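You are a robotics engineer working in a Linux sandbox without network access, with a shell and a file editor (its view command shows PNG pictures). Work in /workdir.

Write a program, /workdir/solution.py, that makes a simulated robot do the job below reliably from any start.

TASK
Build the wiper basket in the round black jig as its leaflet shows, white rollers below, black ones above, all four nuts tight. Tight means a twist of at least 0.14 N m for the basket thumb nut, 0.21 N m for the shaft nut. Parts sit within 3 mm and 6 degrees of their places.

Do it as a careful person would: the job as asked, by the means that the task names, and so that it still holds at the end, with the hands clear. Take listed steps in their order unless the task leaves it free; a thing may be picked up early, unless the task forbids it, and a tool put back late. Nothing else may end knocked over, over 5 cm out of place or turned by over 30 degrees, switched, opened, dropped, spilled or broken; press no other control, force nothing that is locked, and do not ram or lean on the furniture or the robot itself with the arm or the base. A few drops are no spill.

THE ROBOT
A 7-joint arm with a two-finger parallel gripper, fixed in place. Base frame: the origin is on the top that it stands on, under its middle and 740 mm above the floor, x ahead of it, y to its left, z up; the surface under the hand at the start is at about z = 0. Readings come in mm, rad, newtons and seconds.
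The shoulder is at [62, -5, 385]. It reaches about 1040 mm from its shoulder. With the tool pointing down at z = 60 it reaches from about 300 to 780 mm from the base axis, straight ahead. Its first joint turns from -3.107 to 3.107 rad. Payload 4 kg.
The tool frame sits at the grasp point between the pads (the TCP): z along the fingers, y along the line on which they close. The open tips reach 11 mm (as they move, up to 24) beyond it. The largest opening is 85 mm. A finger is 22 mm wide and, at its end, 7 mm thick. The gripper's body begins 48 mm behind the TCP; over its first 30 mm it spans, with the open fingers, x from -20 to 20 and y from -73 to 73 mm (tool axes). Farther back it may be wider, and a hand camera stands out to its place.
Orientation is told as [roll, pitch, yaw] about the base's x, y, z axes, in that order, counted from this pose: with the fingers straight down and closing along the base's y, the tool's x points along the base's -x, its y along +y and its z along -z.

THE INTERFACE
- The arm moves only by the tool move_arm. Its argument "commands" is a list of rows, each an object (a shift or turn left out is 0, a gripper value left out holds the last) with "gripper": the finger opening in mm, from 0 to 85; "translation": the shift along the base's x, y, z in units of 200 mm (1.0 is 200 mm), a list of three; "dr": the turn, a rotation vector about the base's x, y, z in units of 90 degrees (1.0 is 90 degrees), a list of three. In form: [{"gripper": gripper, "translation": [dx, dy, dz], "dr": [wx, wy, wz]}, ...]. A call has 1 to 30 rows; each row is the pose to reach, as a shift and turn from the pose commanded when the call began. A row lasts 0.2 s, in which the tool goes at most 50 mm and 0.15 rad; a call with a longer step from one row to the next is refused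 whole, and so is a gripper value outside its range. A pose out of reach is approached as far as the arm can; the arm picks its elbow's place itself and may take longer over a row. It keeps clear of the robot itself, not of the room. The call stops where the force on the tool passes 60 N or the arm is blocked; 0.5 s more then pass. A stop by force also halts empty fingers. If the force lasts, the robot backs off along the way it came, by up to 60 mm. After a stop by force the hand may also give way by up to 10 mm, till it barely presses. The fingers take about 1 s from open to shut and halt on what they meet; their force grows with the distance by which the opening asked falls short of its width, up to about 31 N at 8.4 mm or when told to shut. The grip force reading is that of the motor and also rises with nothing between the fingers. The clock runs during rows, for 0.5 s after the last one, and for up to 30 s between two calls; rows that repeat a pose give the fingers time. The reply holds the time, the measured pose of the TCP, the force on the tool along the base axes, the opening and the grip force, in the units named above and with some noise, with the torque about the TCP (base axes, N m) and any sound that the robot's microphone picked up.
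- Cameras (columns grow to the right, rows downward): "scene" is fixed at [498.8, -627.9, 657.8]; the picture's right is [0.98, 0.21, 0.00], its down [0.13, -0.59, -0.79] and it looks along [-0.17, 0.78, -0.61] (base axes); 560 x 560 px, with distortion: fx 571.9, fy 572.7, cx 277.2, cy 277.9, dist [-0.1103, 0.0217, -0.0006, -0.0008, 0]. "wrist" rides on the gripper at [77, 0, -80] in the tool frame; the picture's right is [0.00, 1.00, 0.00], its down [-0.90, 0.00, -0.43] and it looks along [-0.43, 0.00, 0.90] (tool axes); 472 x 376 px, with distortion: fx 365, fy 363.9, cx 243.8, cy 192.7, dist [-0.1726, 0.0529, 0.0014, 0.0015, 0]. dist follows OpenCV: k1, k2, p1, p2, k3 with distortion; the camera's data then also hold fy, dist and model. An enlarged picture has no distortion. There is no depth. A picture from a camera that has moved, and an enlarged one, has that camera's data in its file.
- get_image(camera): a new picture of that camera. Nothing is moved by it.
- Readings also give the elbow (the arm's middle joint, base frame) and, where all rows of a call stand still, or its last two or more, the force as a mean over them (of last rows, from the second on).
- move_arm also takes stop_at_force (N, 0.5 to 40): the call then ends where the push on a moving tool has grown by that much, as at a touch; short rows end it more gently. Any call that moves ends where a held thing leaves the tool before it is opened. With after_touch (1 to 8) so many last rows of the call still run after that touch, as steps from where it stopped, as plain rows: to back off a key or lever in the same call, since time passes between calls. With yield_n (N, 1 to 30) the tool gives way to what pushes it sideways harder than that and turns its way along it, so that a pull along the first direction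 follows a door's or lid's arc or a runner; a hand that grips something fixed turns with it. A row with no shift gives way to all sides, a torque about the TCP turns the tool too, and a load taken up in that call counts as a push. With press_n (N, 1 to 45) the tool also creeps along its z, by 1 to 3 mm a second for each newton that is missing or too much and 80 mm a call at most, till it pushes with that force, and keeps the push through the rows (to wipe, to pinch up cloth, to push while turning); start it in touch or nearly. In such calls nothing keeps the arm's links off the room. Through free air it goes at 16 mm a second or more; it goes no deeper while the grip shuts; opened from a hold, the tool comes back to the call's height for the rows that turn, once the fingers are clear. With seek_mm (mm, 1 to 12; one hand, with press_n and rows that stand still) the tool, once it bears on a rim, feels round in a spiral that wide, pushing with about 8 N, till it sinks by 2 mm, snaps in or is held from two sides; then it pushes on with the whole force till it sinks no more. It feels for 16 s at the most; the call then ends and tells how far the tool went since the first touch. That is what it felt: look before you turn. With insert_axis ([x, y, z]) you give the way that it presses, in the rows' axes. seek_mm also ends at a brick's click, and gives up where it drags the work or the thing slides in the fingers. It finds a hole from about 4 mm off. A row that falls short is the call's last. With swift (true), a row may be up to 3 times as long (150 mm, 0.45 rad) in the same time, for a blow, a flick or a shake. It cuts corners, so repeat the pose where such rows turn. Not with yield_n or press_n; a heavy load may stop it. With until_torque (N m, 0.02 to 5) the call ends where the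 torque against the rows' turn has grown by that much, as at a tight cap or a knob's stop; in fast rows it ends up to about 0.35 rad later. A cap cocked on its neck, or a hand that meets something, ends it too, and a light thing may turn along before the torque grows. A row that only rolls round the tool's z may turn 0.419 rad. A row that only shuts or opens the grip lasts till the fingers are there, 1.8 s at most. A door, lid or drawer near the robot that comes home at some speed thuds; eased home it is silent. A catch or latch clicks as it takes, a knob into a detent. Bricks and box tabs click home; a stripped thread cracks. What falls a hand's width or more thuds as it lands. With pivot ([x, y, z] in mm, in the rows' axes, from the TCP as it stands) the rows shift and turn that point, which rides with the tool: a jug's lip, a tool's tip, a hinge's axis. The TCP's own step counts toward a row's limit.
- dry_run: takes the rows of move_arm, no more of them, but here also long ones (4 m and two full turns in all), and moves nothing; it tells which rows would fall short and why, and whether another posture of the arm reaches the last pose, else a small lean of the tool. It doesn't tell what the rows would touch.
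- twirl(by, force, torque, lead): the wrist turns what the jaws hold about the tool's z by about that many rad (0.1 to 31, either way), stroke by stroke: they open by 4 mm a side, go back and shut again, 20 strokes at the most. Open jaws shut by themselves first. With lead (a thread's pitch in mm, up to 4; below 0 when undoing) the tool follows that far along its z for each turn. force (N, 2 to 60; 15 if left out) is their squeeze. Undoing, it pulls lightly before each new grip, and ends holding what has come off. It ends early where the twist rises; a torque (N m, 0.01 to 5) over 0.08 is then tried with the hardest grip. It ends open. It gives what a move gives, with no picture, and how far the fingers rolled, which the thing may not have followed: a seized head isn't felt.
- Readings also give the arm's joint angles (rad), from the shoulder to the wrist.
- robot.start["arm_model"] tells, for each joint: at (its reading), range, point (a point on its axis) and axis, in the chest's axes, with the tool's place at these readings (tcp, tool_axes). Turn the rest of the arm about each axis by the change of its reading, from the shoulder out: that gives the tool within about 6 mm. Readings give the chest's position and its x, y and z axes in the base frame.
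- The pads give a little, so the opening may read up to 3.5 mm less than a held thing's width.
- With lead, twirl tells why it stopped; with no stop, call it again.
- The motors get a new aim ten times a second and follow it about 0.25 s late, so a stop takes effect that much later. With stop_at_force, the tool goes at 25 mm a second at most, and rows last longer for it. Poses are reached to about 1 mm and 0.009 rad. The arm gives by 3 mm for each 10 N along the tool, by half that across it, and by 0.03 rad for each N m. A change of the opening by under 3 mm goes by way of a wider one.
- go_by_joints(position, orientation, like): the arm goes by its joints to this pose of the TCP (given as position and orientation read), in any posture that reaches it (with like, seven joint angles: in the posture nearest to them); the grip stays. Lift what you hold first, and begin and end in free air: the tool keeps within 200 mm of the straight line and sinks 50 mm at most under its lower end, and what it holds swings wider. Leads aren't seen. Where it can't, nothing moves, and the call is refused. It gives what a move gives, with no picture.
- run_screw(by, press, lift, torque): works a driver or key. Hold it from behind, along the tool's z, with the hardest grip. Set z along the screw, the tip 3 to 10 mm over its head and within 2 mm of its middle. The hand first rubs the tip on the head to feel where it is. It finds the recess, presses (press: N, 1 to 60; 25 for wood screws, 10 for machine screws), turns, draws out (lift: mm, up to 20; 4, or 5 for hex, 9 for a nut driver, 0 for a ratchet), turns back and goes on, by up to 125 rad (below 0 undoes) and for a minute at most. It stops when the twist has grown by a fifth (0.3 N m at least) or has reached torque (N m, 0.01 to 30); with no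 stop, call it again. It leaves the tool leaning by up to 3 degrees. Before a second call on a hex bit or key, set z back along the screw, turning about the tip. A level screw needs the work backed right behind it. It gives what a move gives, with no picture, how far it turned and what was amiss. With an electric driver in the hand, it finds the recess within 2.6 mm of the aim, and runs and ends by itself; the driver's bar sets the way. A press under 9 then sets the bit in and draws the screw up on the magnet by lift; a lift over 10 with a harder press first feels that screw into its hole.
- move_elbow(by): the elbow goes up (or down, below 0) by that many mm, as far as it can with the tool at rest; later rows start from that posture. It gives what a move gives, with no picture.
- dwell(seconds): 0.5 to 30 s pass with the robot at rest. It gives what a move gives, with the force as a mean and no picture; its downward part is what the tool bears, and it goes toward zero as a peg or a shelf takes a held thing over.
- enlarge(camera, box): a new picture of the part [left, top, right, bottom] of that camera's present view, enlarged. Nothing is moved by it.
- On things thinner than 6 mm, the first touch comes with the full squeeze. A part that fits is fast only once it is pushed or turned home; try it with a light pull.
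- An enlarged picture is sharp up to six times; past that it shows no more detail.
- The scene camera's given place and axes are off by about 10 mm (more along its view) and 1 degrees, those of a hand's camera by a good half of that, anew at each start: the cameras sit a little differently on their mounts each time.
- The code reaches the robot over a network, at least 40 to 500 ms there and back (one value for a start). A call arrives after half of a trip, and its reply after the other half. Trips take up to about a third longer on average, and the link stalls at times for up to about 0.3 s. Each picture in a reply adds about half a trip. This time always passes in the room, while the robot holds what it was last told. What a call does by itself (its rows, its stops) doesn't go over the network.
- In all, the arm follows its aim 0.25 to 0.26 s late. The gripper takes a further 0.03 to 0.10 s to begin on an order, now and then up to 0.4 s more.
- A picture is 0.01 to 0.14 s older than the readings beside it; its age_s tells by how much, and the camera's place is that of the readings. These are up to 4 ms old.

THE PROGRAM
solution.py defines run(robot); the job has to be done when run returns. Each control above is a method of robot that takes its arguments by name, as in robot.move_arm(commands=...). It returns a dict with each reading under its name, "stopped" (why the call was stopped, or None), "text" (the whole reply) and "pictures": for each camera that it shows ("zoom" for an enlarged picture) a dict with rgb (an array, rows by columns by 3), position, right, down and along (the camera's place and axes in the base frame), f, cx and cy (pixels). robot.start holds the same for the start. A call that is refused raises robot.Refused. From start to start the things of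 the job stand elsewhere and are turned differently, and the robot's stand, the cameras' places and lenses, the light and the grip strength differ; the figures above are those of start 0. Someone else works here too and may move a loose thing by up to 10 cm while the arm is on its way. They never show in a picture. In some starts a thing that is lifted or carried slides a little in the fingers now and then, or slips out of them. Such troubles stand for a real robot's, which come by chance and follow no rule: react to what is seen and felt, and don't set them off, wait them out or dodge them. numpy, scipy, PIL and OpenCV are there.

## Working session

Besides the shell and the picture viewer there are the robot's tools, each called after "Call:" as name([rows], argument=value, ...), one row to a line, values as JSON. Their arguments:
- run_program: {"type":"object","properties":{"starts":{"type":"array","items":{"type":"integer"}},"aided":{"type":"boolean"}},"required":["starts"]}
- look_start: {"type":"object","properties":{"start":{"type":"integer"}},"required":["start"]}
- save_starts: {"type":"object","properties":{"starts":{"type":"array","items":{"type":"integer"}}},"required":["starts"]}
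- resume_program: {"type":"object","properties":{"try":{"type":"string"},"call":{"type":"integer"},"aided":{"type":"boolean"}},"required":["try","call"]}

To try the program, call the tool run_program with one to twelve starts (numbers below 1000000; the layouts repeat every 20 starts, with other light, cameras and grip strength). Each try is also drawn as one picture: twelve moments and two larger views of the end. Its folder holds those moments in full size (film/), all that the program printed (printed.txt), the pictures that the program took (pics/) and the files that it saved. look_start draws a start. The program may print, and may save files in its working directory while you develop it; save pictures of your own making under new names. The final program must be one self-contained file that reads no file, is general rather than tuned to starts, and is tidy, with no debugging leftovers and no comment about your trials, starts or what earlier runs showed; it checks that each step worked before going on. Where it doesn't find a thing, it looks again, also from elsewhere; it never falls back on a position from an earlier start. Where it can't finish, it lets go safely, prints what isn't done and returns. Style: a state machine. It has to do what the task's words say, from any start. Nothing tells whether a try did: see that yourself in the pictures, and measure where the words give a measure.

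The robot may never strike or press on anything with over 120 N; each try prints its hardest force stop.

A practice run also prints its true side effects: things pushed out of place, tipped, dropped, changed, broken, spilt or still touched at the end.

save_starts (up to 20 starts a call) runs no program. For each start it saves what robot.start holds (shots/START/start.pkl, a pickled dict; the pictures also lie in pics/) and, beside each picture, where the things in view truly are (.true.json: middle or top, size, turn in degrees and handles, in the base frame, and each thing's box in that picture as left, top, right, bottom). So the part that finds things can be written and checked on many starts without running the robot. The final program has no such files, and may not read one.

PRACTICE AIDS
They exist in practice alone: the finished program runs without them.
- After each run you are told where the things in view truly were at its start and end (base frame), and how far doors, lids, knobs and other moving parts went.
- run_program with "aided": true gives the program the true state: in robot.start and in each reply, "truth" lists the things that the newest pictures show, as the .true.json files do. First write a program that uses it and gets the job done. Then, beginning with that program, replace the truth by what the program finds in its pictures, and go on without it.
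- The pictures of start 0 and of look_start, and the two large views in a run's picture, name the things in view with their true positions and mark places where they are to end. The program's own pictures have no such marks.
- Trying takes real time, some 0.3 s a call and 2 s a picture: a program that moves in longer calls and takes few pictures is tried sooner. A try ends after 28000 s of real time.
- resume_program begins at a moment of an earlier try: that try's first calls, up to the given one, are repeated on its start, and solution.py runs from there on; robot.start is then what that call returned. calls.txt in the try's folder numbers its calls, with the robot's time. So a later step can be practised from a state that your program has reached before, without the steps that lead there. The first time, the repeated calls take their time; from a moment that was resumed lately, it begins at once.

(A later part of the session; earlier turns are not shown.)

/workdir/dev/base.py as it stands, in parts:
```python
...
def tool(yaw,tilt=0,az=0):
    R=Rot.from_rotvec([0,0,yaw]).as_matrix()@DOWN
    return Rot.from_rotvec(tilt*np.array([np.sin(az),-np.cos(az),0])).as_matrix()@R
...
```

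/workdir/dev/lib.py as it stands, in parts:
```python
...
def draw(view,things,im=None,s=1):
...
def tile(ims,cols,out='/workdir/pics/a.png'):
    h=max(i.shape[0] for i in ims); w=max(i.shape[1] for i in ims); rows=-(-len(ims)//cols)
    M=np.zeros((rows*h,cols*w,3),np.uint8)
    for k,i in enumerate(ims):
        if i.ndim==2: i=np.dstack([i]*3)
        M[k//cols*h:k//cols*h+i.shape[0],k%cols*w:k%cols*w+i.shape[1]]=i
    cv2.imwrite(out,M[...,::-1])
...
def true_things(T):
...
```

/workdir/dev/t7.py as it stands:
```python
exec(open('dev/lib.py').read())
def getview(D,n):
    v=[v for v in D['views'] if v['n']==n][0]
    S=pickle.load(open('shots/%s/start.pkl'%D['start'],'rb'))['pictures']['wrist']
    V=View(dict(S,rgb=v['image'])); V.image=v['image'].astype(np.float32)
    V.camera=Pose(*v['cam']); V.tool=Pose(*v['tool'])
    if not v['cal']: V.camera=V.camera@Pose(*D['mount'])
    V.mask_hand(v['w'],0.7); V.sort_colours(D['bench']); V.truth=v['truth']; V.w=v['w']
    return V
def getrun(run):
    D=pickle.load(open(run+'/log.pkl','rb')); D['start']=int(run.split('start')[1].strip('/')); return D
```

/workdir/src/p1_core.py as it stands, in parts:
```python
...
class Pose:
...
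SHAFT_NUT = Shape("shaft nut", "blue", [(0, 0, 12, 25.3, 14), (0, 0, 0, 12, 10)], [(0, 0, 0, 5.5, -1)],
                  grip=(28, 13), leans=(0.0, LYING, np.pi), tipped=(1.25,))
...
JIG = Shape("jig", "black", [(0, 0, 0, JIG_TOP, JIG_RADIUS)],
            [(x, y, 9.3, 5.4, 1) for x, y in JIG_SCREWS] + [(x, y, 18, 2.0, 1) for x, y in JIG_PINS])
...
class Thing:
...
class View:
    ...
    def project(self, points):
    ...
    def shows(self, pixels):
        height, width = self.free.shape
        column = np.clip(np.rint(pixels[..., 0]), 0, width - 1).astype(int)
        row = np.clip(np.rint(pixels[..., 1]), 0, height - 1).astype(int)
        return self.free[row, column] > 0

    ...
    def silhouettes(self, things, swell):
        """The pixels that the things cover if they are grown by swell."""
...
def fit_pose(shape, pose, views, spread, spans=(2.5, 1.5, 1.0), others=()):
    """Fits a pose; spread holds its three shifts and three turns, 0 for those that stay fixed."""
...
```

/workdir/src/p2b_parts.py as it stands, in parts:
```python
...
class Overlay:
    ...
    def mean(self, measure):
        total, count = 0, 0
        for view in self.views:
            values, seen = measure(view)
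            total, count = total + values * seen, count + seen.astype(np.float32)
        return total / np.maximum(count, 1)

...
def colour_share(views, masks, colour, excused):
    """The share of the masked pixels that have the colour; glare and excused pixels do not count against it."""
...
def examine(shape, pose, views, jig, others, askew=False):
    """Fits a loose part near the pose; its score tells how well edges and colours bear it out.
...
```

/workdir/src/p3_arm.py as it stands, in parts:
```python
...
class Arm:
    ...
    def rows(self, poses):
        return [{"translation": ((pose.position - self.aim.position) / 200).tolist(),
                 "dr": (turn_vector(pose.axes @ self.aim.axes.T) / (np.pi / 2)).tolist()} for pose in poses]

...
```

```bash
cd /workdir; grep -v '^\s*$' runs/017_start2/printed.txt | cut -c1-200 | head -150
```

```text
mode 2 {'quick': True}
[0s real 0 call 0 pic 0] locate_jig
    black r 0.76 [272 399  12] lean1.57 | rod cag 0.78 [344 781  77] | white r 0.79 [250 355  25] | shaft n 0.80 [413 392  13] | white r 0.80 [307 396  12] lean1.57 | black r 0.82 [121 351  25] | whit
[35s real 105 call 28 pic 13] choose
    black roller [272.06 399.02  12.11] lean 1.57 clearing
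[35s real 105 call 28 pic 13] approach
approach: the black roller cannot be gripped where it is
[35s real 109 call 28 pic 13] recover
[66s real 119 call 29 pic 13] choose
[66s real 119 call 29 pic 13] survey
    black r 0.68 [272 399  12] lean1.58 | white r 0.76 [250 354  25] | white r 0.77 [307 395  12] lean1.58 | rod cag 0.78 [344 781  77] | black r 0.79 [121 350  25] | shaft n 0.80 [413 392  13] | whit
[106s real 246 call 53 pic 25] choose
    white roller [307.19 395.23  11.7 ] lean 1.58 clearing
[106s real 246 call 53 pic 25] approach
    examine 0.69 [-0.21  0.15  0.01]
    plan r 466 z 24.0 twist -0.74 tilt 0.00 0.00 cost 200 w 50+18  [[307.0, 396.0, 12.0], 90]
[142s real 266 call 57 pic 26] grasp
      move 8 [306.8, 395.1, 23.2] [0.7, -0.9, 0.6] 68.5  []
    held [ -0.87 -25.01  11.5 ] axis [ -0.   100.    -0.17] 0.89 w 49.8 
[152s real 274 call 62 pic 27] judge_grip
[152s real 274 call 62 pic 27] set_down
      move 3 [85.8, 424.7, 23.2] [1.3, -0.1, 0.0] 49.8 stopped in row 6: the force on the tool changed by []
    plan r 426 z 23.5 twist 0.58 tilt 0.00 0.00 cost 450 w 50+10 lean 1.57 
[165s real 293 call 69 pic 28] choose
    black roller [272.16 398.73  11.75] lean 1.58 clearing
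[165s real 293 call 69 pic 28] approach
    examine 0.73 [-2.72 -2.96  0.01]
    plan r 457 z 27.3 twist 0.16 tilt -0.10 0.59 cost 20 w 24+18  [[270.0, 396.0, 12.0], 90]
[170s real 299 call 73 pic 29] grasp
      move 8 [273.1, 403.1, 27.5] [0.3, 0.5, 0.1] 41.8  []
    held [-19.09   0.27  32.53] axis [ 81.84   0.13 -57.46] 0.86 w 23.4 
[178s real 306 call 78 pic 30] judge_grip
[178s real 306 call 78 pic 30] set_down
      move 3 [171.5, 398.9, 33.2] [-1.1, -0.9, 1.1] 23.4 stopped in row 6: the force on the tool changed by []
    plan r 415 z 34.3 twist -2.08 tilt -0.83 0.47 cost -34 w 24+10 lean 0.00 
[193s real 323 call 85 pic 31] choose
    rod cage [344.13 781.33  77.05] lean 0.00 
[193s real 323 call 85 pic 31] approach
    examine 0.59 [-0.07 -0.22  0.  ]
    plan r 824 z 142.3 twist 0.42 tilt 0.20 -0.44 cost 44 w 12+18  [[346.0, 770.0, 77.0], 0]
[201s real 330 call 90 pic 32] grasp
      move 8 [344.8, 773.3, 141.2] [0.2, -0.1, 1.0] 30.6  []
    held [-59.47   0.21 129.99] axis [ 45.95   0.17 -88.82] 0.85 w 11.5 
[212s real 339 call 96 pic 33] judge_grip
    plan r 536 z 150.8 twist -0.29 tilt -0.14 -0.46 cost 0 w 12+10  
[212s real 340 call 97 pic 33] align
    held [-60.94   0.16 129.75] axis [ 46.95   0.25 -88.29] 0.81 w 11.5 
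[220s real 349 call 101 pic 34] insert
      move 6 [266.2, 494.6, 151.0] [-0.5, -0.1, -3.5] 11.5  []
[224s real 351 call 104 pic 34] confirm
      elbow [217.6, 221.5, 701.4] [0.972, 0.71, -0.351, 1.367, 0.25, 1.108, 0.717] [270.5, 499.4, 257.2] None
fitted: rod cage
[230s real 358 call 109 pic 36] choose
    white roller [249.53 354.45  25.13] lean 0.01 
[230s real 358 call 109 pic 36] approach
    examine 0.68 [-0.07  0.16  0.01]
    plan r 402 z 56.7 twist -0.00 tilt 0.00 0.00 cost 3 w 24+18  [[249.0, 355.0, 25.0], 0]
[235s real 365 call 113 pic 37] grasp
      move 8 [249.9, 354.4, 56.6] [-0.1, 0.2, -0.3] 41.7  []
    held [-0.93  0.33 56.43] axis [  -0.26   -0.04 -100.  ] 0.80 w 23.2 
[244s real 372 call 118 pic 38] judge_grip
    plan r 564 z 91.4 twist -0.30 tilt 0.00 0.00 cost 44 w 24+10  
[244s real 375 call 119 pic 38] align
    held [-0.82  0.37 56.23] axis [  -0.52   -0.08 -100.  ] 0.81 w 23.2 
    cage [ 0.48 -0.14] 0.006 0.84
[252s real 382 call 122 pic 39] insert
      move 6 [319.4, 500.6, 91.4] [-1.3, 0.2, -0.3] 23.2  []
[260s real 389 call 125 pic 39] confirm
fitted: white roller
[264s real 396 call 129 pic 41] choose
    white roller [221.66 198.52  25.19] lean 0.01 
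[264s real 396 call 129 pic 41] approach
    examine 0.70 [-0.4  -0.03  0.01]
    plan r 256 z 56.7 twist -0.63 tilt 0.00 0.00 cost 3 w 24+18  [[221.0, 199.0, 25.0], 0]
[271s real 403 call 133 pic 42] grasp
      move 8 [221.4, 198.6, 56.0] [0.4, 0.0, -0.2] 42.5  []
    held [-1.26  0.35 55.88] axis [  -0.5    -0.12 -100.  ] 0.85 w 23.1 
[280s real 410 call 138 pic 43] judge_grip
    plan r 574 z 90.9 twist 0.08 tilt 0.00 0.01 cost 44 w 24+10  
[280s real 414 call 139 pic 43] align
    held [-1.23  0.38 55.84] axis [  -0.54   -0.05 -100.  ] 0.85 w 23.1 
    cage [0.71 0.1 ] 0.008 0.81
[290s real 422 call 142 pic 44] insert
      move 6 [246.7, 542.6, 91.7] [-0.8, -0.3, -0.2] 23.1  []
[299s real 431 call 145 pic 44] confirm
fitted: white roller
[302s real 437 call 149 pic 46] choose
    white roller [ 86.13 424.05  12.  ] lean 1.57 
[302s real 437 call 149 pic 46] approach
    examine 0.62 [-0.33  1.24  0.01]
    plan r 420 z 26.5 twist -1.01 tilt -0.66 -0.41 cost 11 w 24+18  [[85.0, 425.0, 12.0], 90]
[311s real 445 call 153 pic 47] grasp
      move 8 [76.6, 419.1, 27.4] [-0.5, -0.4, -1.2] 42.3  []
    held [13.53  0.42 35.37] axis [-70.5   -0.11 -70.92] 0.95 w 23.2 
[320s real 451 call 158 pic 48] judge_grip
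[320s real 451 call 158 pic 48] set_down
      move 3 [74.6, 438.7, 36.4] [-0.8, -0.6, -0.1] 23.2 stopped in row 6: the force on the tool changed by []
    plan r 440 z 34.6 twist 0.03 tilt -0.02 0.78 cost -54 w 24+10 lean 0.00 
[333s real 465 call 165 pic 49] choose
    white roller [ 75.04 423.52  25.  ] lean 0.00 
[333s real 465 call 165 pic 49] approach
    examine 0.70 [ 0.07 -0.52 -0.  ]
    plan r 423 z 56.5 twist 0.00 tilt 0.00 0.00 cost 3 w 24+18  [[75.0, 423.0, 25.0], 180]
[336s real 470 call 169 pic 50] grasp
      move 8 [75.3, 422.1, 56.0] [0.0, 0.3, -0.6] 42.3  []
    held [-0.64  0.3  56.17] axis [  -0.4    -0.01 -100.  ] 0.82 w 23.1 
[345s real 476 call 174 pic 51] judge_grip
    plan r 496 z 91.2 twist 0.66 tilt -0.00 0.00 cost 44 w 24+10  
[345s real 481 call 175 pic 51] align
    held [-0.51  0.37 56.1 ] axis [  -0.66   -0.1  -100.  ] 0.82 w 23.1 
    cage [0.85 0.04] 0.007 0.80
[359s real 493 call 184 pic 52] insert
      move 6 [246.9, 459.0, 90.2] [-0.3, 0.4, -0.1] 23.1  []
[368s real 502 call 187 pic 52] confirm
fitted: white roller
[372s real 508 call 191 pic 54] choose
    spider [217.12 631.83   8.56] lean 0.00 
[372s real 508 call 191 pic 54] approach
    examine 0.73 [-0.03 -0.29 -0.05]
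    plan r 651 z 30.1 twist 0.42 tilt 0.00 0.00 cost 5 w 24+18  [[208.0, 623.0, 9.0], 0]
[379s real 514 call 195 pic 55] grasp
      move 8 [217.8, 631.0, 31.1] [-0.2, -0.3, -0.5] 42.3  []
    held [-0.34  0.2  30.11] axis [  -0.49    0.06 -100.  ] 0.77 w 23.7 
[389s real 521 call 201 pic 56] judge_grip
    plan r 543 z 124.6 twist 0.82 tilt -0.00 0.00 cost 60 w 24+10  
[389s real 522 call 202 pic 56] align
    held [-0.12  0.21 30.33] axis [ -1.99   0.01 -99.98] 0.80 w 23.7 
    cage [0.66 0.21] 0.005 0.79
[396s real 529 call 205 pic 57] insert
      move 6 [271.3, 500.4, 124.8] [-0.4, 1.0, -1.5] 23.7  []
[402s real 535 call 208 pic 57] confirm
fitted: spider
[407s real 540 call 212 pic 59] choose
    spacer tube [171.89 214.21  19.49] lean 0.03 
[407s real 540 call 212 pic 59] approach
    examine 0.78 [-0.32 -0.29 -0.  ]
    plan r 243 z 46.8 twist -0.00 tilt 0.00 0.12 cost 24 w 22+18  [[171.0, 214.0, 19.0], 0]
[412s real 546 call 216 pic 60] grasp
      move 8 [173.2, 215.7, 47.2] [0.2, 0.0, -0.3] 39.9  []
grasp: the fingers shut to 0 mm, not on the spacer tube
[420s real 550 call 220 pic 60] recover
[422s real 551 call 221 pic 60] choose
[422s real 551 call 221 pic 60] survey
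      elbow [120.0, 76.8, 793.4] [0.99, 0.243, -0.616, 1.913, 0.204, 0.869, -0.201] [88.6, 398.7, 329.8] None
      elbow [216.7, 220.2, 704.3] [0.97, 0.709, -0.363, 1.361, 0.264, 1.117, -0.496] [270.9, 499.9, 259.9] None
    shaft n 0.77 [413 392  13] | black r 0.77 [121 350  25] | black r 0.80 [183 388  25] | black r 0.86 [290 292  25] | thumb n 0.89 [163 469   8] | spreade 0.92 [418 464   6] | thumb n 0.92 [396 175 
[464s real 653 call 247 pic 72] choose
    spacer tube [171.31 124.18  19.46] lean 0.02 
[464s real 653 call 247 pic 72] approach
    examine 0.74 [-0.83 -0.14 -0.02]
```

```bash
cd /workdir; grep -v '^\s*$' runs/017_start4/printed.txt | cut -c1-190 > /tmp/p; awk '/^\[7[0-9]s/,/^\[132s/' /tmp/p | head -40; echo ......; awk '/^\[967s/,/^\[1134s/' /tmp/p; echo ......; awk '/^\[1406s/,/^\[2187s/' /tmp/p | grep -v "elbow"
```

```text
[76s real 124 call 33 pic 14] grasp
      move 8 [622.6, 227.5, 63.2] [0.7, 0.3, 0.7] 42.2  []
    held [-0.56  0.07 56.63] axis [  -0.15    0.28 -100.  ] 0.87 w 24.1 
[86s real 130 call 39 pic 15] judge_grip
[86s real 130 call 39 pic 15] set_down
      move 3 [456.0, 183.2, 56.9] [-0.7, 0.2, 0.7] 24.1 stopped in row 6: the force on the tool changed by []
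    plan r 436 z 56.6 twist 0.09 tilt -0.00 0.00 cost -29 w 24+10 lean 0.00 
[96s real 140 call 46 pic 16] choose
    rod cage [918.26 320.67  77.07] lean 0.00 
[96s real 140 call 46 pic 16] approach
    examine 0.64 [-0.22 -0.25 -0.01]
    plan r 906 z 141.3 twist 0.21 tilt 0.15 -0.70 cost 56 w 12+18  [[916.0, 332.0, 77.0], 0]
[100s real 144 call 50 pic 17] grasp
      move 8 [909.2, 314.2, 141.2] [0.2, 0.0, 0.3] 29.7  []
grasp: the arm did not get there (out of reach)
[110s real 152 call 55 pic 18] recover
      move None [890.3, 312.6, 152.2] [-0.3, -0.1, -4.0] 11.9 stopped in row 6: the arm was blocked; the command []
      elbow [455.5, 104.6, 483.3] [0.278, 1.337, -0.082, 0.515, -0.185, 0.703, 0.386] [888.3, 313.0, 146.3] None
    held [-85.34   0.37 113.45] axis [ 65.3   -0.08 -75.74] 0.79 w 11.9 
[115s real 158 call 58 pic 19] judge_grip
    plan r 594 z 149.6 twist -0.29 tilt -0.20 -0.68 cost 0 w 12+10  
[115s real 159 call 59 pic 19] align
    held [-83.85   0.3  115.51] axis [ 63.8   -0.02 -77.01] 0.82 w 11.9 
[128s real 171 call 67 pic 20] insert
      move 6 [606.7, 233.2, 150.2] [0.1, -0.8, -4.9] 11.9  []
[132s real 174 call 70 pic 20] confirm
......
[967s real 1193 call 499 pic 132] confirm
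fitted: spider
[971s real 1199 call 503 pic 134] choose
    thumb nut [534.53 196.8    7.87] lean 0.00 
[971s real 1199 call 503 pic 134] approach
    examine 0.66 [ 0.14 -0.1  -0.01]
    plan r 505 z 29.7 twist -0.00 tilt -0.00 -0.60 cost 48 w 24+18  [[534.0, 197.0, 8.0], 0]
[989s real 1241 call 507 pic 135] grasp
      move 8 [526.3, 192.5, 28.8] [-0.2, 0.4, -0.2] 42.1  []
    held [-10.07   0.15  27.97] axis [ 56.31  -0.02 -82.64] 0.95 w 23.4 
[1011s real 1248 call 512 pic 136] judge_grip
[1011s real 1248 call 512 pic 136] set_down
      move 3 [484.5, 168.0, 28.8] [0.0, 0.7, -0.4] 23.4 stopped in row 6: the force on the tool changed by []
    plan r 456 z 28.8 twist -0.12 tilt -0.07 -0.59 cost -49 w 24+10 lean 0.00 
[1021s real 1259 call 519 pic 137] choose
    thumb nut [491.59 169.53   7.85] lean 0.00 
[1021s real 1259 call 519 pic 137] approach
    examine 0.75 [ 1.07  0.7  -0.02]
    plan r 465 z 27.5 twist -0.42 tilt 0.00 0.00 cost 3 w 24+18  [[492.0, 170.0, 8.0], 0]
[1025s real 1265 call 523 pic 138] grasp
      move 8 [492.0, 169.6, 28.2] [0.5, 0.1, 0.1] 42.4  []
    held [-0.85  0.17 28.5 ] axis [   0.9    -0.02 -100.  ] 0.94 w 0.1 
[1034s real 1272 call 528 pic 139] judge_grip
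judge_grip: the thumb nut has slipped out of the fingers
[1034s real 1272 call 528 pic 139] recover
the thumb nut has fallen
[1036s real 1274 call 530 pic 139] choose
[1036s real 1274 call 530 pic 139] survey
    shaft n 0.73 [604 337  13] | thumb n 0.89 [438  50   8] | thumb n 0.93 [491 170   8] | thumb n 0.93 [ 503 -107    8] | spreade 0.94 [722 123   6]
[1077s real 1360 call 554 pic 151] choose
    thumb nut [491.25 170.25   7.87] lean 0.00 
[1077s real 1360 call 554 pic 151] approach
    examine 0.73 [-0.41  0.02 -0.01]
    plan r 463 z 27.6 twist -0.42 tilt 0.00 0.00 cost 3 w 24+18  [[491.0, 170.0, 8.0], 0]
[1112s real 1384 call 558 pic 152] grasp
      move 8 [489.9, 170.3, 27.4] [-0.7, 1.1, -0.1] 42.5  []
    held [-1.18  0.21 27.47] axis [   0.66    0.04 -100.  ] 0.97 w 23.2 
[1121s real 1392 call 563 pic 153] judge_grip
    plan r 624 z 153.0 twist -1.11 tilt -0.01 -0.00 cost 0 w 24+10  
[1121s real 1393 call 564 pic 153] align
    held [-1.15  0.21 27.25] axis [   0.42   -0.02 -100.  ] 0.93 w 23.2 
    cage [0.51 0.13] 0.001 0.75
[1133s real 1407 call 573 pic 154] insert
      move 5 [650.2, 199.7, 160.3] [-0.2, 0.1, 0.6] 23.2 stopped in row 3: the force on the tool changed by []
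    held [-0.92  0.2  26.97] axis [ -1.58  -0.04 -99.99] 0.92 w 23.2 h -2.7
[1134s real 1412 call 575 pic 155] tighten
......
[1406s real 1856 call 696 pic 183] confirm
fitted: spreader dish
[1410s real 1862 call 700 pic 185] choose
    shaft nut [603.99 337.02  12.79] lean 0.00 
[1410s real 1862 call 700 pic 185] approach
    examine 0.59 [-0.21 -0.15 -0.  ]
    plan r 643 z 38.3 twist 0.63 tilt -0.14 0.19 cost 30 w 28+18  [[603.0, 337.0, 13.0], 0]
[1419s real 1880 call 704 pic 186] grasp
      move 8 [605.6, 340.1, 36.8] [0.2, -0.1, 0.8] 45.9  []
    held [ 3.21  0.2  38.58] axis [-23.83  -0.05 -97.12] 0.85 w 27.7 
[1436s real 1892 call 710 pic 187] judge_grip
[1436s real 1892 call 710 pic 187] set_down
      move 3 [581.9, 377.1, 38.4] [0.7, 0.4, 1.4] 27.7 stopped in row 6: the force on the tool changed by []
    plan r 643 z 38.2 twist -0.10 tilt 0.03 0.24 cost -48 w 28+10 lean 0.00 
[1446s real 1905 call 717 pic 188] choose
    shaft nut [576.76 373.68  12.65] lean 0.00 
[1446s real 1905 call 717 pic 188] approach
    examine 0.74 [ 1.42  0.56 -0.01]
    plan r 639 z 36.2 twist 0.00 tilt 0.00 0.00 cost 3 w 28+18  [[578.0, 375.0, 13.0], 0]
[1449s real 1912 call 721 pic 189] grasp
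      move 8 [577.5, 374.5, 36.4] [0.8, 0.6, 0.2] 46.3  []
    held [-0.72  0.19 36.21] axis [  -0.38   -0.01 -100.  ] 0.90 w 27.5 
[1458s real 1921 call 726 pic 190] judge_grip
    plan r 603 z 187.7 twist 0.13 tilt -0.00 0.00 cost 0 w 28+10  
[1458s real 1922 call 727 pic 190] align
align: dropped on purpose
[1465s real 1931 call 730 pic 190] recover
the shaft nut has fallen
[1467s real 1933 call 732 pic 190] choose
[1467s real 1933 call 732 pic 190] survey
[1511s real 2021 call 757 pic 202] choose
[1511s real 2021 call 757 pic 202] survey
[1585s real 2131 call 783 pic 214] choose
[1585s real 2131 call 783 pic 214] survey
    shaft n 0.44 [938 224  13] lean1.25
[1665s real 2244 call 810 pic 226] choose
    shaft nut [938.32 224.42  13.47] lean 1.25 
[1665s real 2244 call 810 pic 226] approach
    examine 0.17 [-0.05 -0.34  0.  ]
    examine 0.00 [0. 0. 0.]
    examine 0.00 [0. 0. 0.]
approach: the shaft nut is not where it was
[1712s real 2281 call 817 pic 229] recover
[1713s real 2282 call 818 pic 229] choose
[1713s real 2282 call 818 pic 229] survey
[1754s real 2362 call 842 pic 241] choose
[1754s real 2362 call 842 pic 241] survey
    shaft n 0.44 [928 223  15] lean0.12
[1832s real 2465 call 868 pic 253] choose
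    shaft nut [927.77 222.64  15.02] lean 0.12 
[1832s real 2465 call 868 pic 253] approach
    examine 0.35 [-0.28  2.06 -0.  ]
    plan r 887 z 37.8 twist -0.64 tilt -0.57 -0.77 cost 66 w 28+18  [[936.0, 221.0, 14.0], 73]
[1870s real 2494 call 873 pic 254] grasp
      move 8 [917.9, 229.7, 36.1] [-0.1, -0.3, 0.4] 46.4  []
grasp: the fingers shut to 0 mm, not on the shaft nut
[1880s real 2501 call 878 pic 254] recover
[1881s real 2503 call 879 pic 254] choose
[1881s real 2503 call 879 pic 254] survey
[1927s real 2587 call 904 pic 266] choose
[1927s real 2587 call 904 pic 266] survey
    shaft n 0.63 [947 215  14] lean1.25
[2005s real 2691 call 931 pic 278] choose
    shaft nut [946.91 214.62  13.51] lean 1.25 
[2005s real 2691 call 931 pic 278] approach
    examine 0.46 [ 1.05 -0.97 -0.01]
    plan r 902 z 25.2 twist -0.14 tilt -0.12 -0.89 cost 236 w 25+18  [[947.0, 214.0, 13.0], 73]
[2040s real 2719 call 935 pic 279] grasp
      move 8 [936.5, 216.8, 25.1] [0.0, 0.0, 0.3] 43.0  []
    held [-0.08 12.18 14.45] axis [   0.43 -100.     -0.68] 0.90 w 26.1 
[2053s real 2734 call 941 pic 280] judge_grip
[2053s real 2734 call 941 pic 280] set_down
      move 3 [576.6, 373.9, 29.8] [-0.9, -0.1, -0.1] 26.1 stopped in row 6: the force on the tool changed by []
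    plan r 637 z 28.3 twist 0.16 tilt -0.01 -0.00 cost 475 w 25+10 lean 1.57 
[2067s real 2764 call 949 pic 281] choose
    shaft nut [576.23 374.12  13.89] lean 1.57 
[2067s real 2764 call 949 pic 281] approach
    examine 0.32 [-1.51 -0.9  -0.  ]
    examine 0.25 [ 0.33 -0.24 -0.  ]
    examine 0.34 [-0.91 -1.21  0.  ]
    plan r 632 z 25.7 twist -1.40 tilt -0.83 -0.14 cost 14 w 28+18  [[573.0, 371.0, 14.0], 90]
[2082s real 2782 call 957 pic 284] grasp
      move 8 [563.3, 383.9, 24.9] [0.4, 0.5, -0.2] 45.8  []
    held [13.24  0.11 29.43] axis [-75.45  -0.02 -65.63] 0.86 w 27.5 
[2098s real 2798 call 964 pic 285] judge_grip
[2098s real 2798 call 964 pic 285] set_down
      move 3 [550.1, 377.6, 28.4] [0.8, -1.1, 0.0] 27.5 stopped in row 6: the force on the tool changed by []
    plan r 618 z 27.5 twist -0.13 tilt -0.10 -0.71 cost 416 w 28+10 lean 1.57 
[2111s real 2819 call 972 pic 286] choose
    shaft nut [564.52 385.91  14.  ] lean 1.57 
[2111s real 2819 call 972 pic 286] approach
    examine 0.44 [-1.21 -1.01 -0.01]
    plan r 617 z 25.7 twist -0.14 tilt -0.12 -0.83 cost 14 w 28+18  [[563.0, 385.0, 14.0], 90]
[2114s real 2826 call 976 pic 287] grasp
      move 8 [548.4, 375.7, 25.6] [0.7, 0.5, -0.6] 46.3  []
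    held [10.15  0.09 28.93] axis [-67.73   0.01 -73.57] 0.78 w 27.3 
[2123s real 2836 call 981 pic 288] judge_grip
[2123s real 2836 call 981 pic 288] set_down
      move 3 [545.1, 384.5, 29.8] [-1.7, -0.2, 0.9] 27.3 stopped in row 6: the force on the tool changed by []
    plan r 619 z 28.2 twist 1.42 tilt -0.74 0.11 cost -54 w 28+10 lean 0.00 
[2136s real 2857 call 988 pic 289] choose
    shaft nut [551.89 373.    12.65] lean 0.00 
[2136s real 2857 call 988 pic 289] approach
    examine 0.32 [ 0.34 -1.49 -0.  ]
    examine 0.34 [ 0.05 -0.12 -0.  ]
    plan r 617 z 36.2 twist -0.00 tilt 0.00 0.00 cost 3 w 28+18  [[553.0, 371.0, 13.0], 0]
[2146s real 2872 call 994 pic 291] grasp
      move 8 [552.0, 372.3, 36.3] [-0.3, -0.4, 0.1] 46.4  []
    held [-1.84  0.22 36.59] axis [  -0.31    0.02 -100.  ] 0.88 w 27.9 
[2156s real 2884 call 999 pic 292] judge_grip
    plan r 605 z 188.1 twist 0.13 tilt -0.00 0.00 cost 0 w 28+10  
[2156s real 2885 call 1000 pic 292] align
    held [-1.8   0.21 36.56] axis [  -0.56    0.06 -100.  ] 0.88 w 27.9 
    cage [-0.02  0.  ] 0.004 0.57
[2168s real 2902 call 1009 pic 293] insert
      move 5 [616.5, 234.2, 196.6] [-2.4, -0.7, -0.3] 27.9 stopped in row 3: the force on the tool changed by []
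    held [-1.71  0.23 36.42] axis [ -1.08   0.04 -99.99] 0.88 w 27.9 h -2.8
[2169s real 2907 call 1011 pic 294] tighten
      twirl 3.002 [616.9, 234.5, 196.2] [0.7, -0.6, 0.3] [0.02, 0.02, -0.03] 41.1 None []
fitted: shaft nut
[2187s real 2944 call 1016 pic 294] choose
```

```bash
cd /workdir; cat > dev/t13.py <<'EOF'
exec(open('dev/t7.py').read())
D=getrun('runs/017_start4')
for n in (17,18,19): v=getview(D,n); print(n,v.tool.position,v.tool.axes[:,2])
ims=[]
for n in (227,254,279,282,283,284,287,290,291,186,189,292):
    v=getview(D,n); t=[x for x in v.truth if x['name']=='shaft nut']
    if not t: continue
    t=t[0]; print(n,t['centre'],t['yaw'],t['tilt'])
    im=draw(v,[],s=4); c=(v.project(np.array(t['centre']))*4).astype(int); ims.append(im[max(c[1]-170,0):c[1]+170,max(c[0]-170,0):c[0]+170])
tile(ims,4)
EOF
python3 dev/t13.py
```

```text
17 [860.076 282.859 227.841] [ 0.56   0.352 -0.75 ]
18 [910.232 314.917 141.839] [ 0.56   0.354 -0.75 ]
19 [889.139 313.489 146.829] [ 0.48   0.339 -0.809]
227 [936.0, 221.0, 14.0] -176.0 73
254 [936.0, 221.0, 14.0] -176.0 73
279 [947.0, 214.0, 13.0] 132.0 73
282 [573.0, 371.0, 14.0] -135.0 90
283 [573.0, 371.0, 14.0] -135.0 90
284 [573.0, 371.0, 14.0] -135.0 90
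287 [563.0, 385.0, 14.0] -60.0 90
290 [553.0, 371.0, 13.0] -4.0 0
291 [553.0, 371.0, 13.0] -4.0 0
186 [603.0, 337.0, 13.0] -139.0 0
189 [578.0, 375.0, 13.0] -177.0 0
292 [552.0, 372.0, 13.0] -4.0 0
```

View /workdir/pics/a.png

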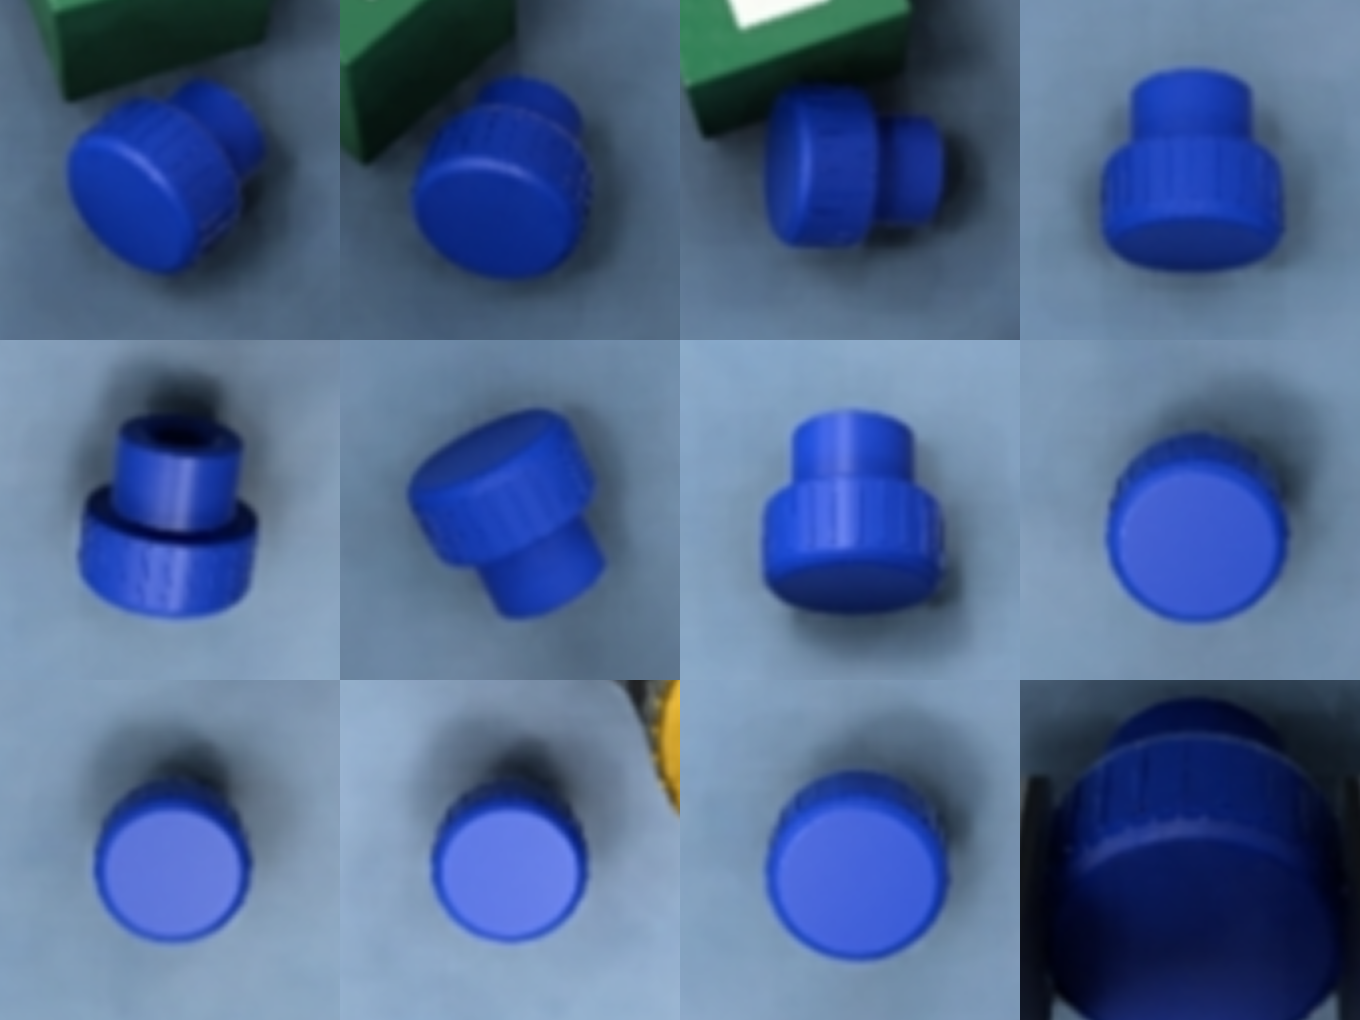

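```bash
cd /workdir; cat > dev/t14.py <<'EOF'
exec(open('dev/t7.py').read())
def stats(v,bc,mask):
    bal=v.image/bc.astype(np.float32)*np.float32([0.86,1,1.17]); r,g,b=np.moveaxis(np.log(bal+0.05),2,0)
    bl,gr=(b-r)[mask],(g-(r+b)/2)[mask]
    return 'blue %s green %s'%(np.percentile(bl,[5,25,50,95]).round(2),np.percentile(gr,[5,50,75,95]).round(2))
for run in ('017_start4','017_start2','016_start0','016_start1','012_start19'):
    D=getrun('runs/'+run); rows=[]
    for vv in D['views']:
        t=[x for x in vv['truth'] or [] if x['name']=='shaft nut' and x['tilt']<3 and x['centre'][2]<15]
        if not t or not vv['cal']: continue
        v=getview(D,vv['n']); th=true_things(t)[0]
        if not v.shows(v.project(th.middle)) or np.linalg.norm(v.eye-th.middle)>380: continue
        m=v.silhouettes([th],-2)&(v.free>0)
        if m.sum()<50: continue
        rows.append((v.colours['blue'][m].mean(),vv['n'],stats(v,D['bench'],m),stats(v,D['bench'],v.colours['bench'])))
    print(run,D['bench'],len(rows))
    for r in sorted(rows)[:3]: print('  %.2f'%r[0],*r[1:])
EOF
python3 dev/t14.py
```

```text
017_start4 [114.682 139.317 165.716] 72
  0.00 180 blue [-1.84 -1.31 -1.09 -0.79] green [-0.01  0.36  0.39  0.47] blue [0.24 0.27 0.31 0.38] green [-0.01  0.    0.    0.01]
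  0.23 52 blue [-0.02  0.01  0.04  1.72] green [-0.3  -0.01 -0.    0.01] blue [0.26 0.33 0.35 0.4 ] green [-0.01  0.    0.01  0.02]
  0.42 129 blue [-0.04 -0.    0.19  1.28] green [-0.21 -0.07 -0.02 -0.01] blue [0.24 0.27 0.3  0.37] green [-0.01 -0.    0.    0.01]
017_start2 [124.288 144.786 162.222] 25
  0.99 103 blue [1.38 1.49 1.59 1.74] green [-0.2  -0.18 -0.16 -0.13] blue [0.29 0.32 0.33 0.39] green [-0.02 -0.    0.    0.01]
  0.99 91 blue [1.38 1.63 1.66 1.94] green [-0.2  -0.15 -0.14 -0.12] blue [0.26 0.3  0.34 0.4 ] green [-0.01 -0.    0.    0.01]
  1.00 75 blue [1.37 1.58 1.6  1.99] green [-0.23 -0.19 -0.18 -0.12] blue [0.27 0.32 0.35 0.41] green [-0.01 -0.    0.    0.01]
016_start0 [133.41  148.133 166.675] 48
  0.23 100 blue [-0.01  0.04  0.16  0.91] green [-0.21 -0.02 -0.01 -0.  ] blue [0.25 0.28 0.31 0.38] green [-0.01 -0.    0.    0.01]
  0.40 47 blue [-0.04  0.04  0.3   1.45] green [-0.24 -0.06 -0.01 -0.  ] blue [0.24 0.28 0.3  0.35] green [-0.01 -0.    0.    0.01]
  0.49 22 blue [-0.04  0.08  0.51  1.53] green [-0.24 -0.13 -0.02 -0.  ] blue [0.23 0.28 0.3  0.35] green [-0.01 -0.    0.    0.01]
016_start1 [109.05  123.387 136.802] 2
  1.00 43 blue [0.77 0.79 0.83 1.58] green [-0.24 -0.23 -0.22 -0.21] blue [0.26 0.29 0.32 0.37] green [-0.02 -0.    0.    0.01]
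  1.00 44 blue [0.69 0.72 0.75 1.71] green [-0.23 -0.22 -0.21 -0.17] blue [0.27 0.3  0.33 0.38] green [-0.02  0.    0.01  0.02]
012_start19 [145.561 161.359 172.803] 64
  0.00 80 blue [-1.82 -1.45 -1.25 -0.74] green [0.17 0.39 0.46 0.52] blue [0.21 0.24 0.27 0.34] green [-0.01 -0.    0.    0.01]
  0.00 81 blue [-1.64 -1.01 -0.68  0.12] green [-0.02  0.37  0.42  0.48] blue [0.21 0.24 0.26 0.33] green [-0.01 -0.    0.    0.01]
  0.00 86 blue [-1.86 -1.33 -0.82  0.01] green [0.04 0.39 0.48 0.52] blue [0.22 0.24 0.27 0.33] green [-0.01 -0.    0.    0.01]
```

```bash
cd /workdir; cat > dev/t15.py <<'EOF'
exec(open('dev/t7.py').read())
D=getrun('runs/017_start4'); jig=Thing(JIG,Pose(*D['jig']))
ims=[]
for n in (290,291,189,186):
    v=getview(D,n); th=true_things([x for x in v.truth if x['name']=='shaft nut'])[0]
    f=fit_pose(SHAFT_NUT,th.pose,[v],(2,2,.2,.005,.005,.05),(3,2,1.2))
    e=examine(SHAFT_NUT,th.pose,[v],jig,[])
    z=[np.zeros_like(v.free,bool)]
    print(n,f.score,e.score,colour_share([v],[v.silhouettes([f],-1.5)],'blue',z),colour_share([v],[v.silhouettes([f],8)&~v.silhouettes([f],3)],'bench',z))
    m=v.silhouettes([f],-2); bal=v.image/D['bench'].astype(np.float32)*np.float32([0.86,1,1.17]); r,g,b=np.moveaxis(np.log(bal+0.05),2,0); print(np.percentile((b-r)[m],[5,50,95]),np.percentile((g-(r+b)/2)[m],[5,50,95]))
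    im=draw(v,[f],s=6); c=(v.project(f.middle)*6).astype(int); ims.append(im[max(c[1]-200,0):c[1]+200,max(c[0]-200,0):c[0]+200])
tile(ims,4)
EOF
python3 dev/t15.py
```

```text
290 0.8800122737884521 0.7480104327201843 0.9964862965565706 0.9975320829220138
[1.001 1.127 1.624] [-0.223 -0.212 -0.13 ]
291 0.746248185634613 0.634310957789421 0.9952874646559849 0.9966711051930759
[0.677 0.735 1.604] [-0.206 -0.195 -0.151]
189 0.8581435680389404 0.7294220328330994 0.9965181058495822 0.9975149105367793
[0.935 1.054 1.589] [-0.222 -0.214 -0.133]
186 0.7011392712593079 0.5959683805704117 0.9953531598513011 0.9965301873698821
[0.708 0.763 1.573] [-0.209 -0.2   -0.165]
```

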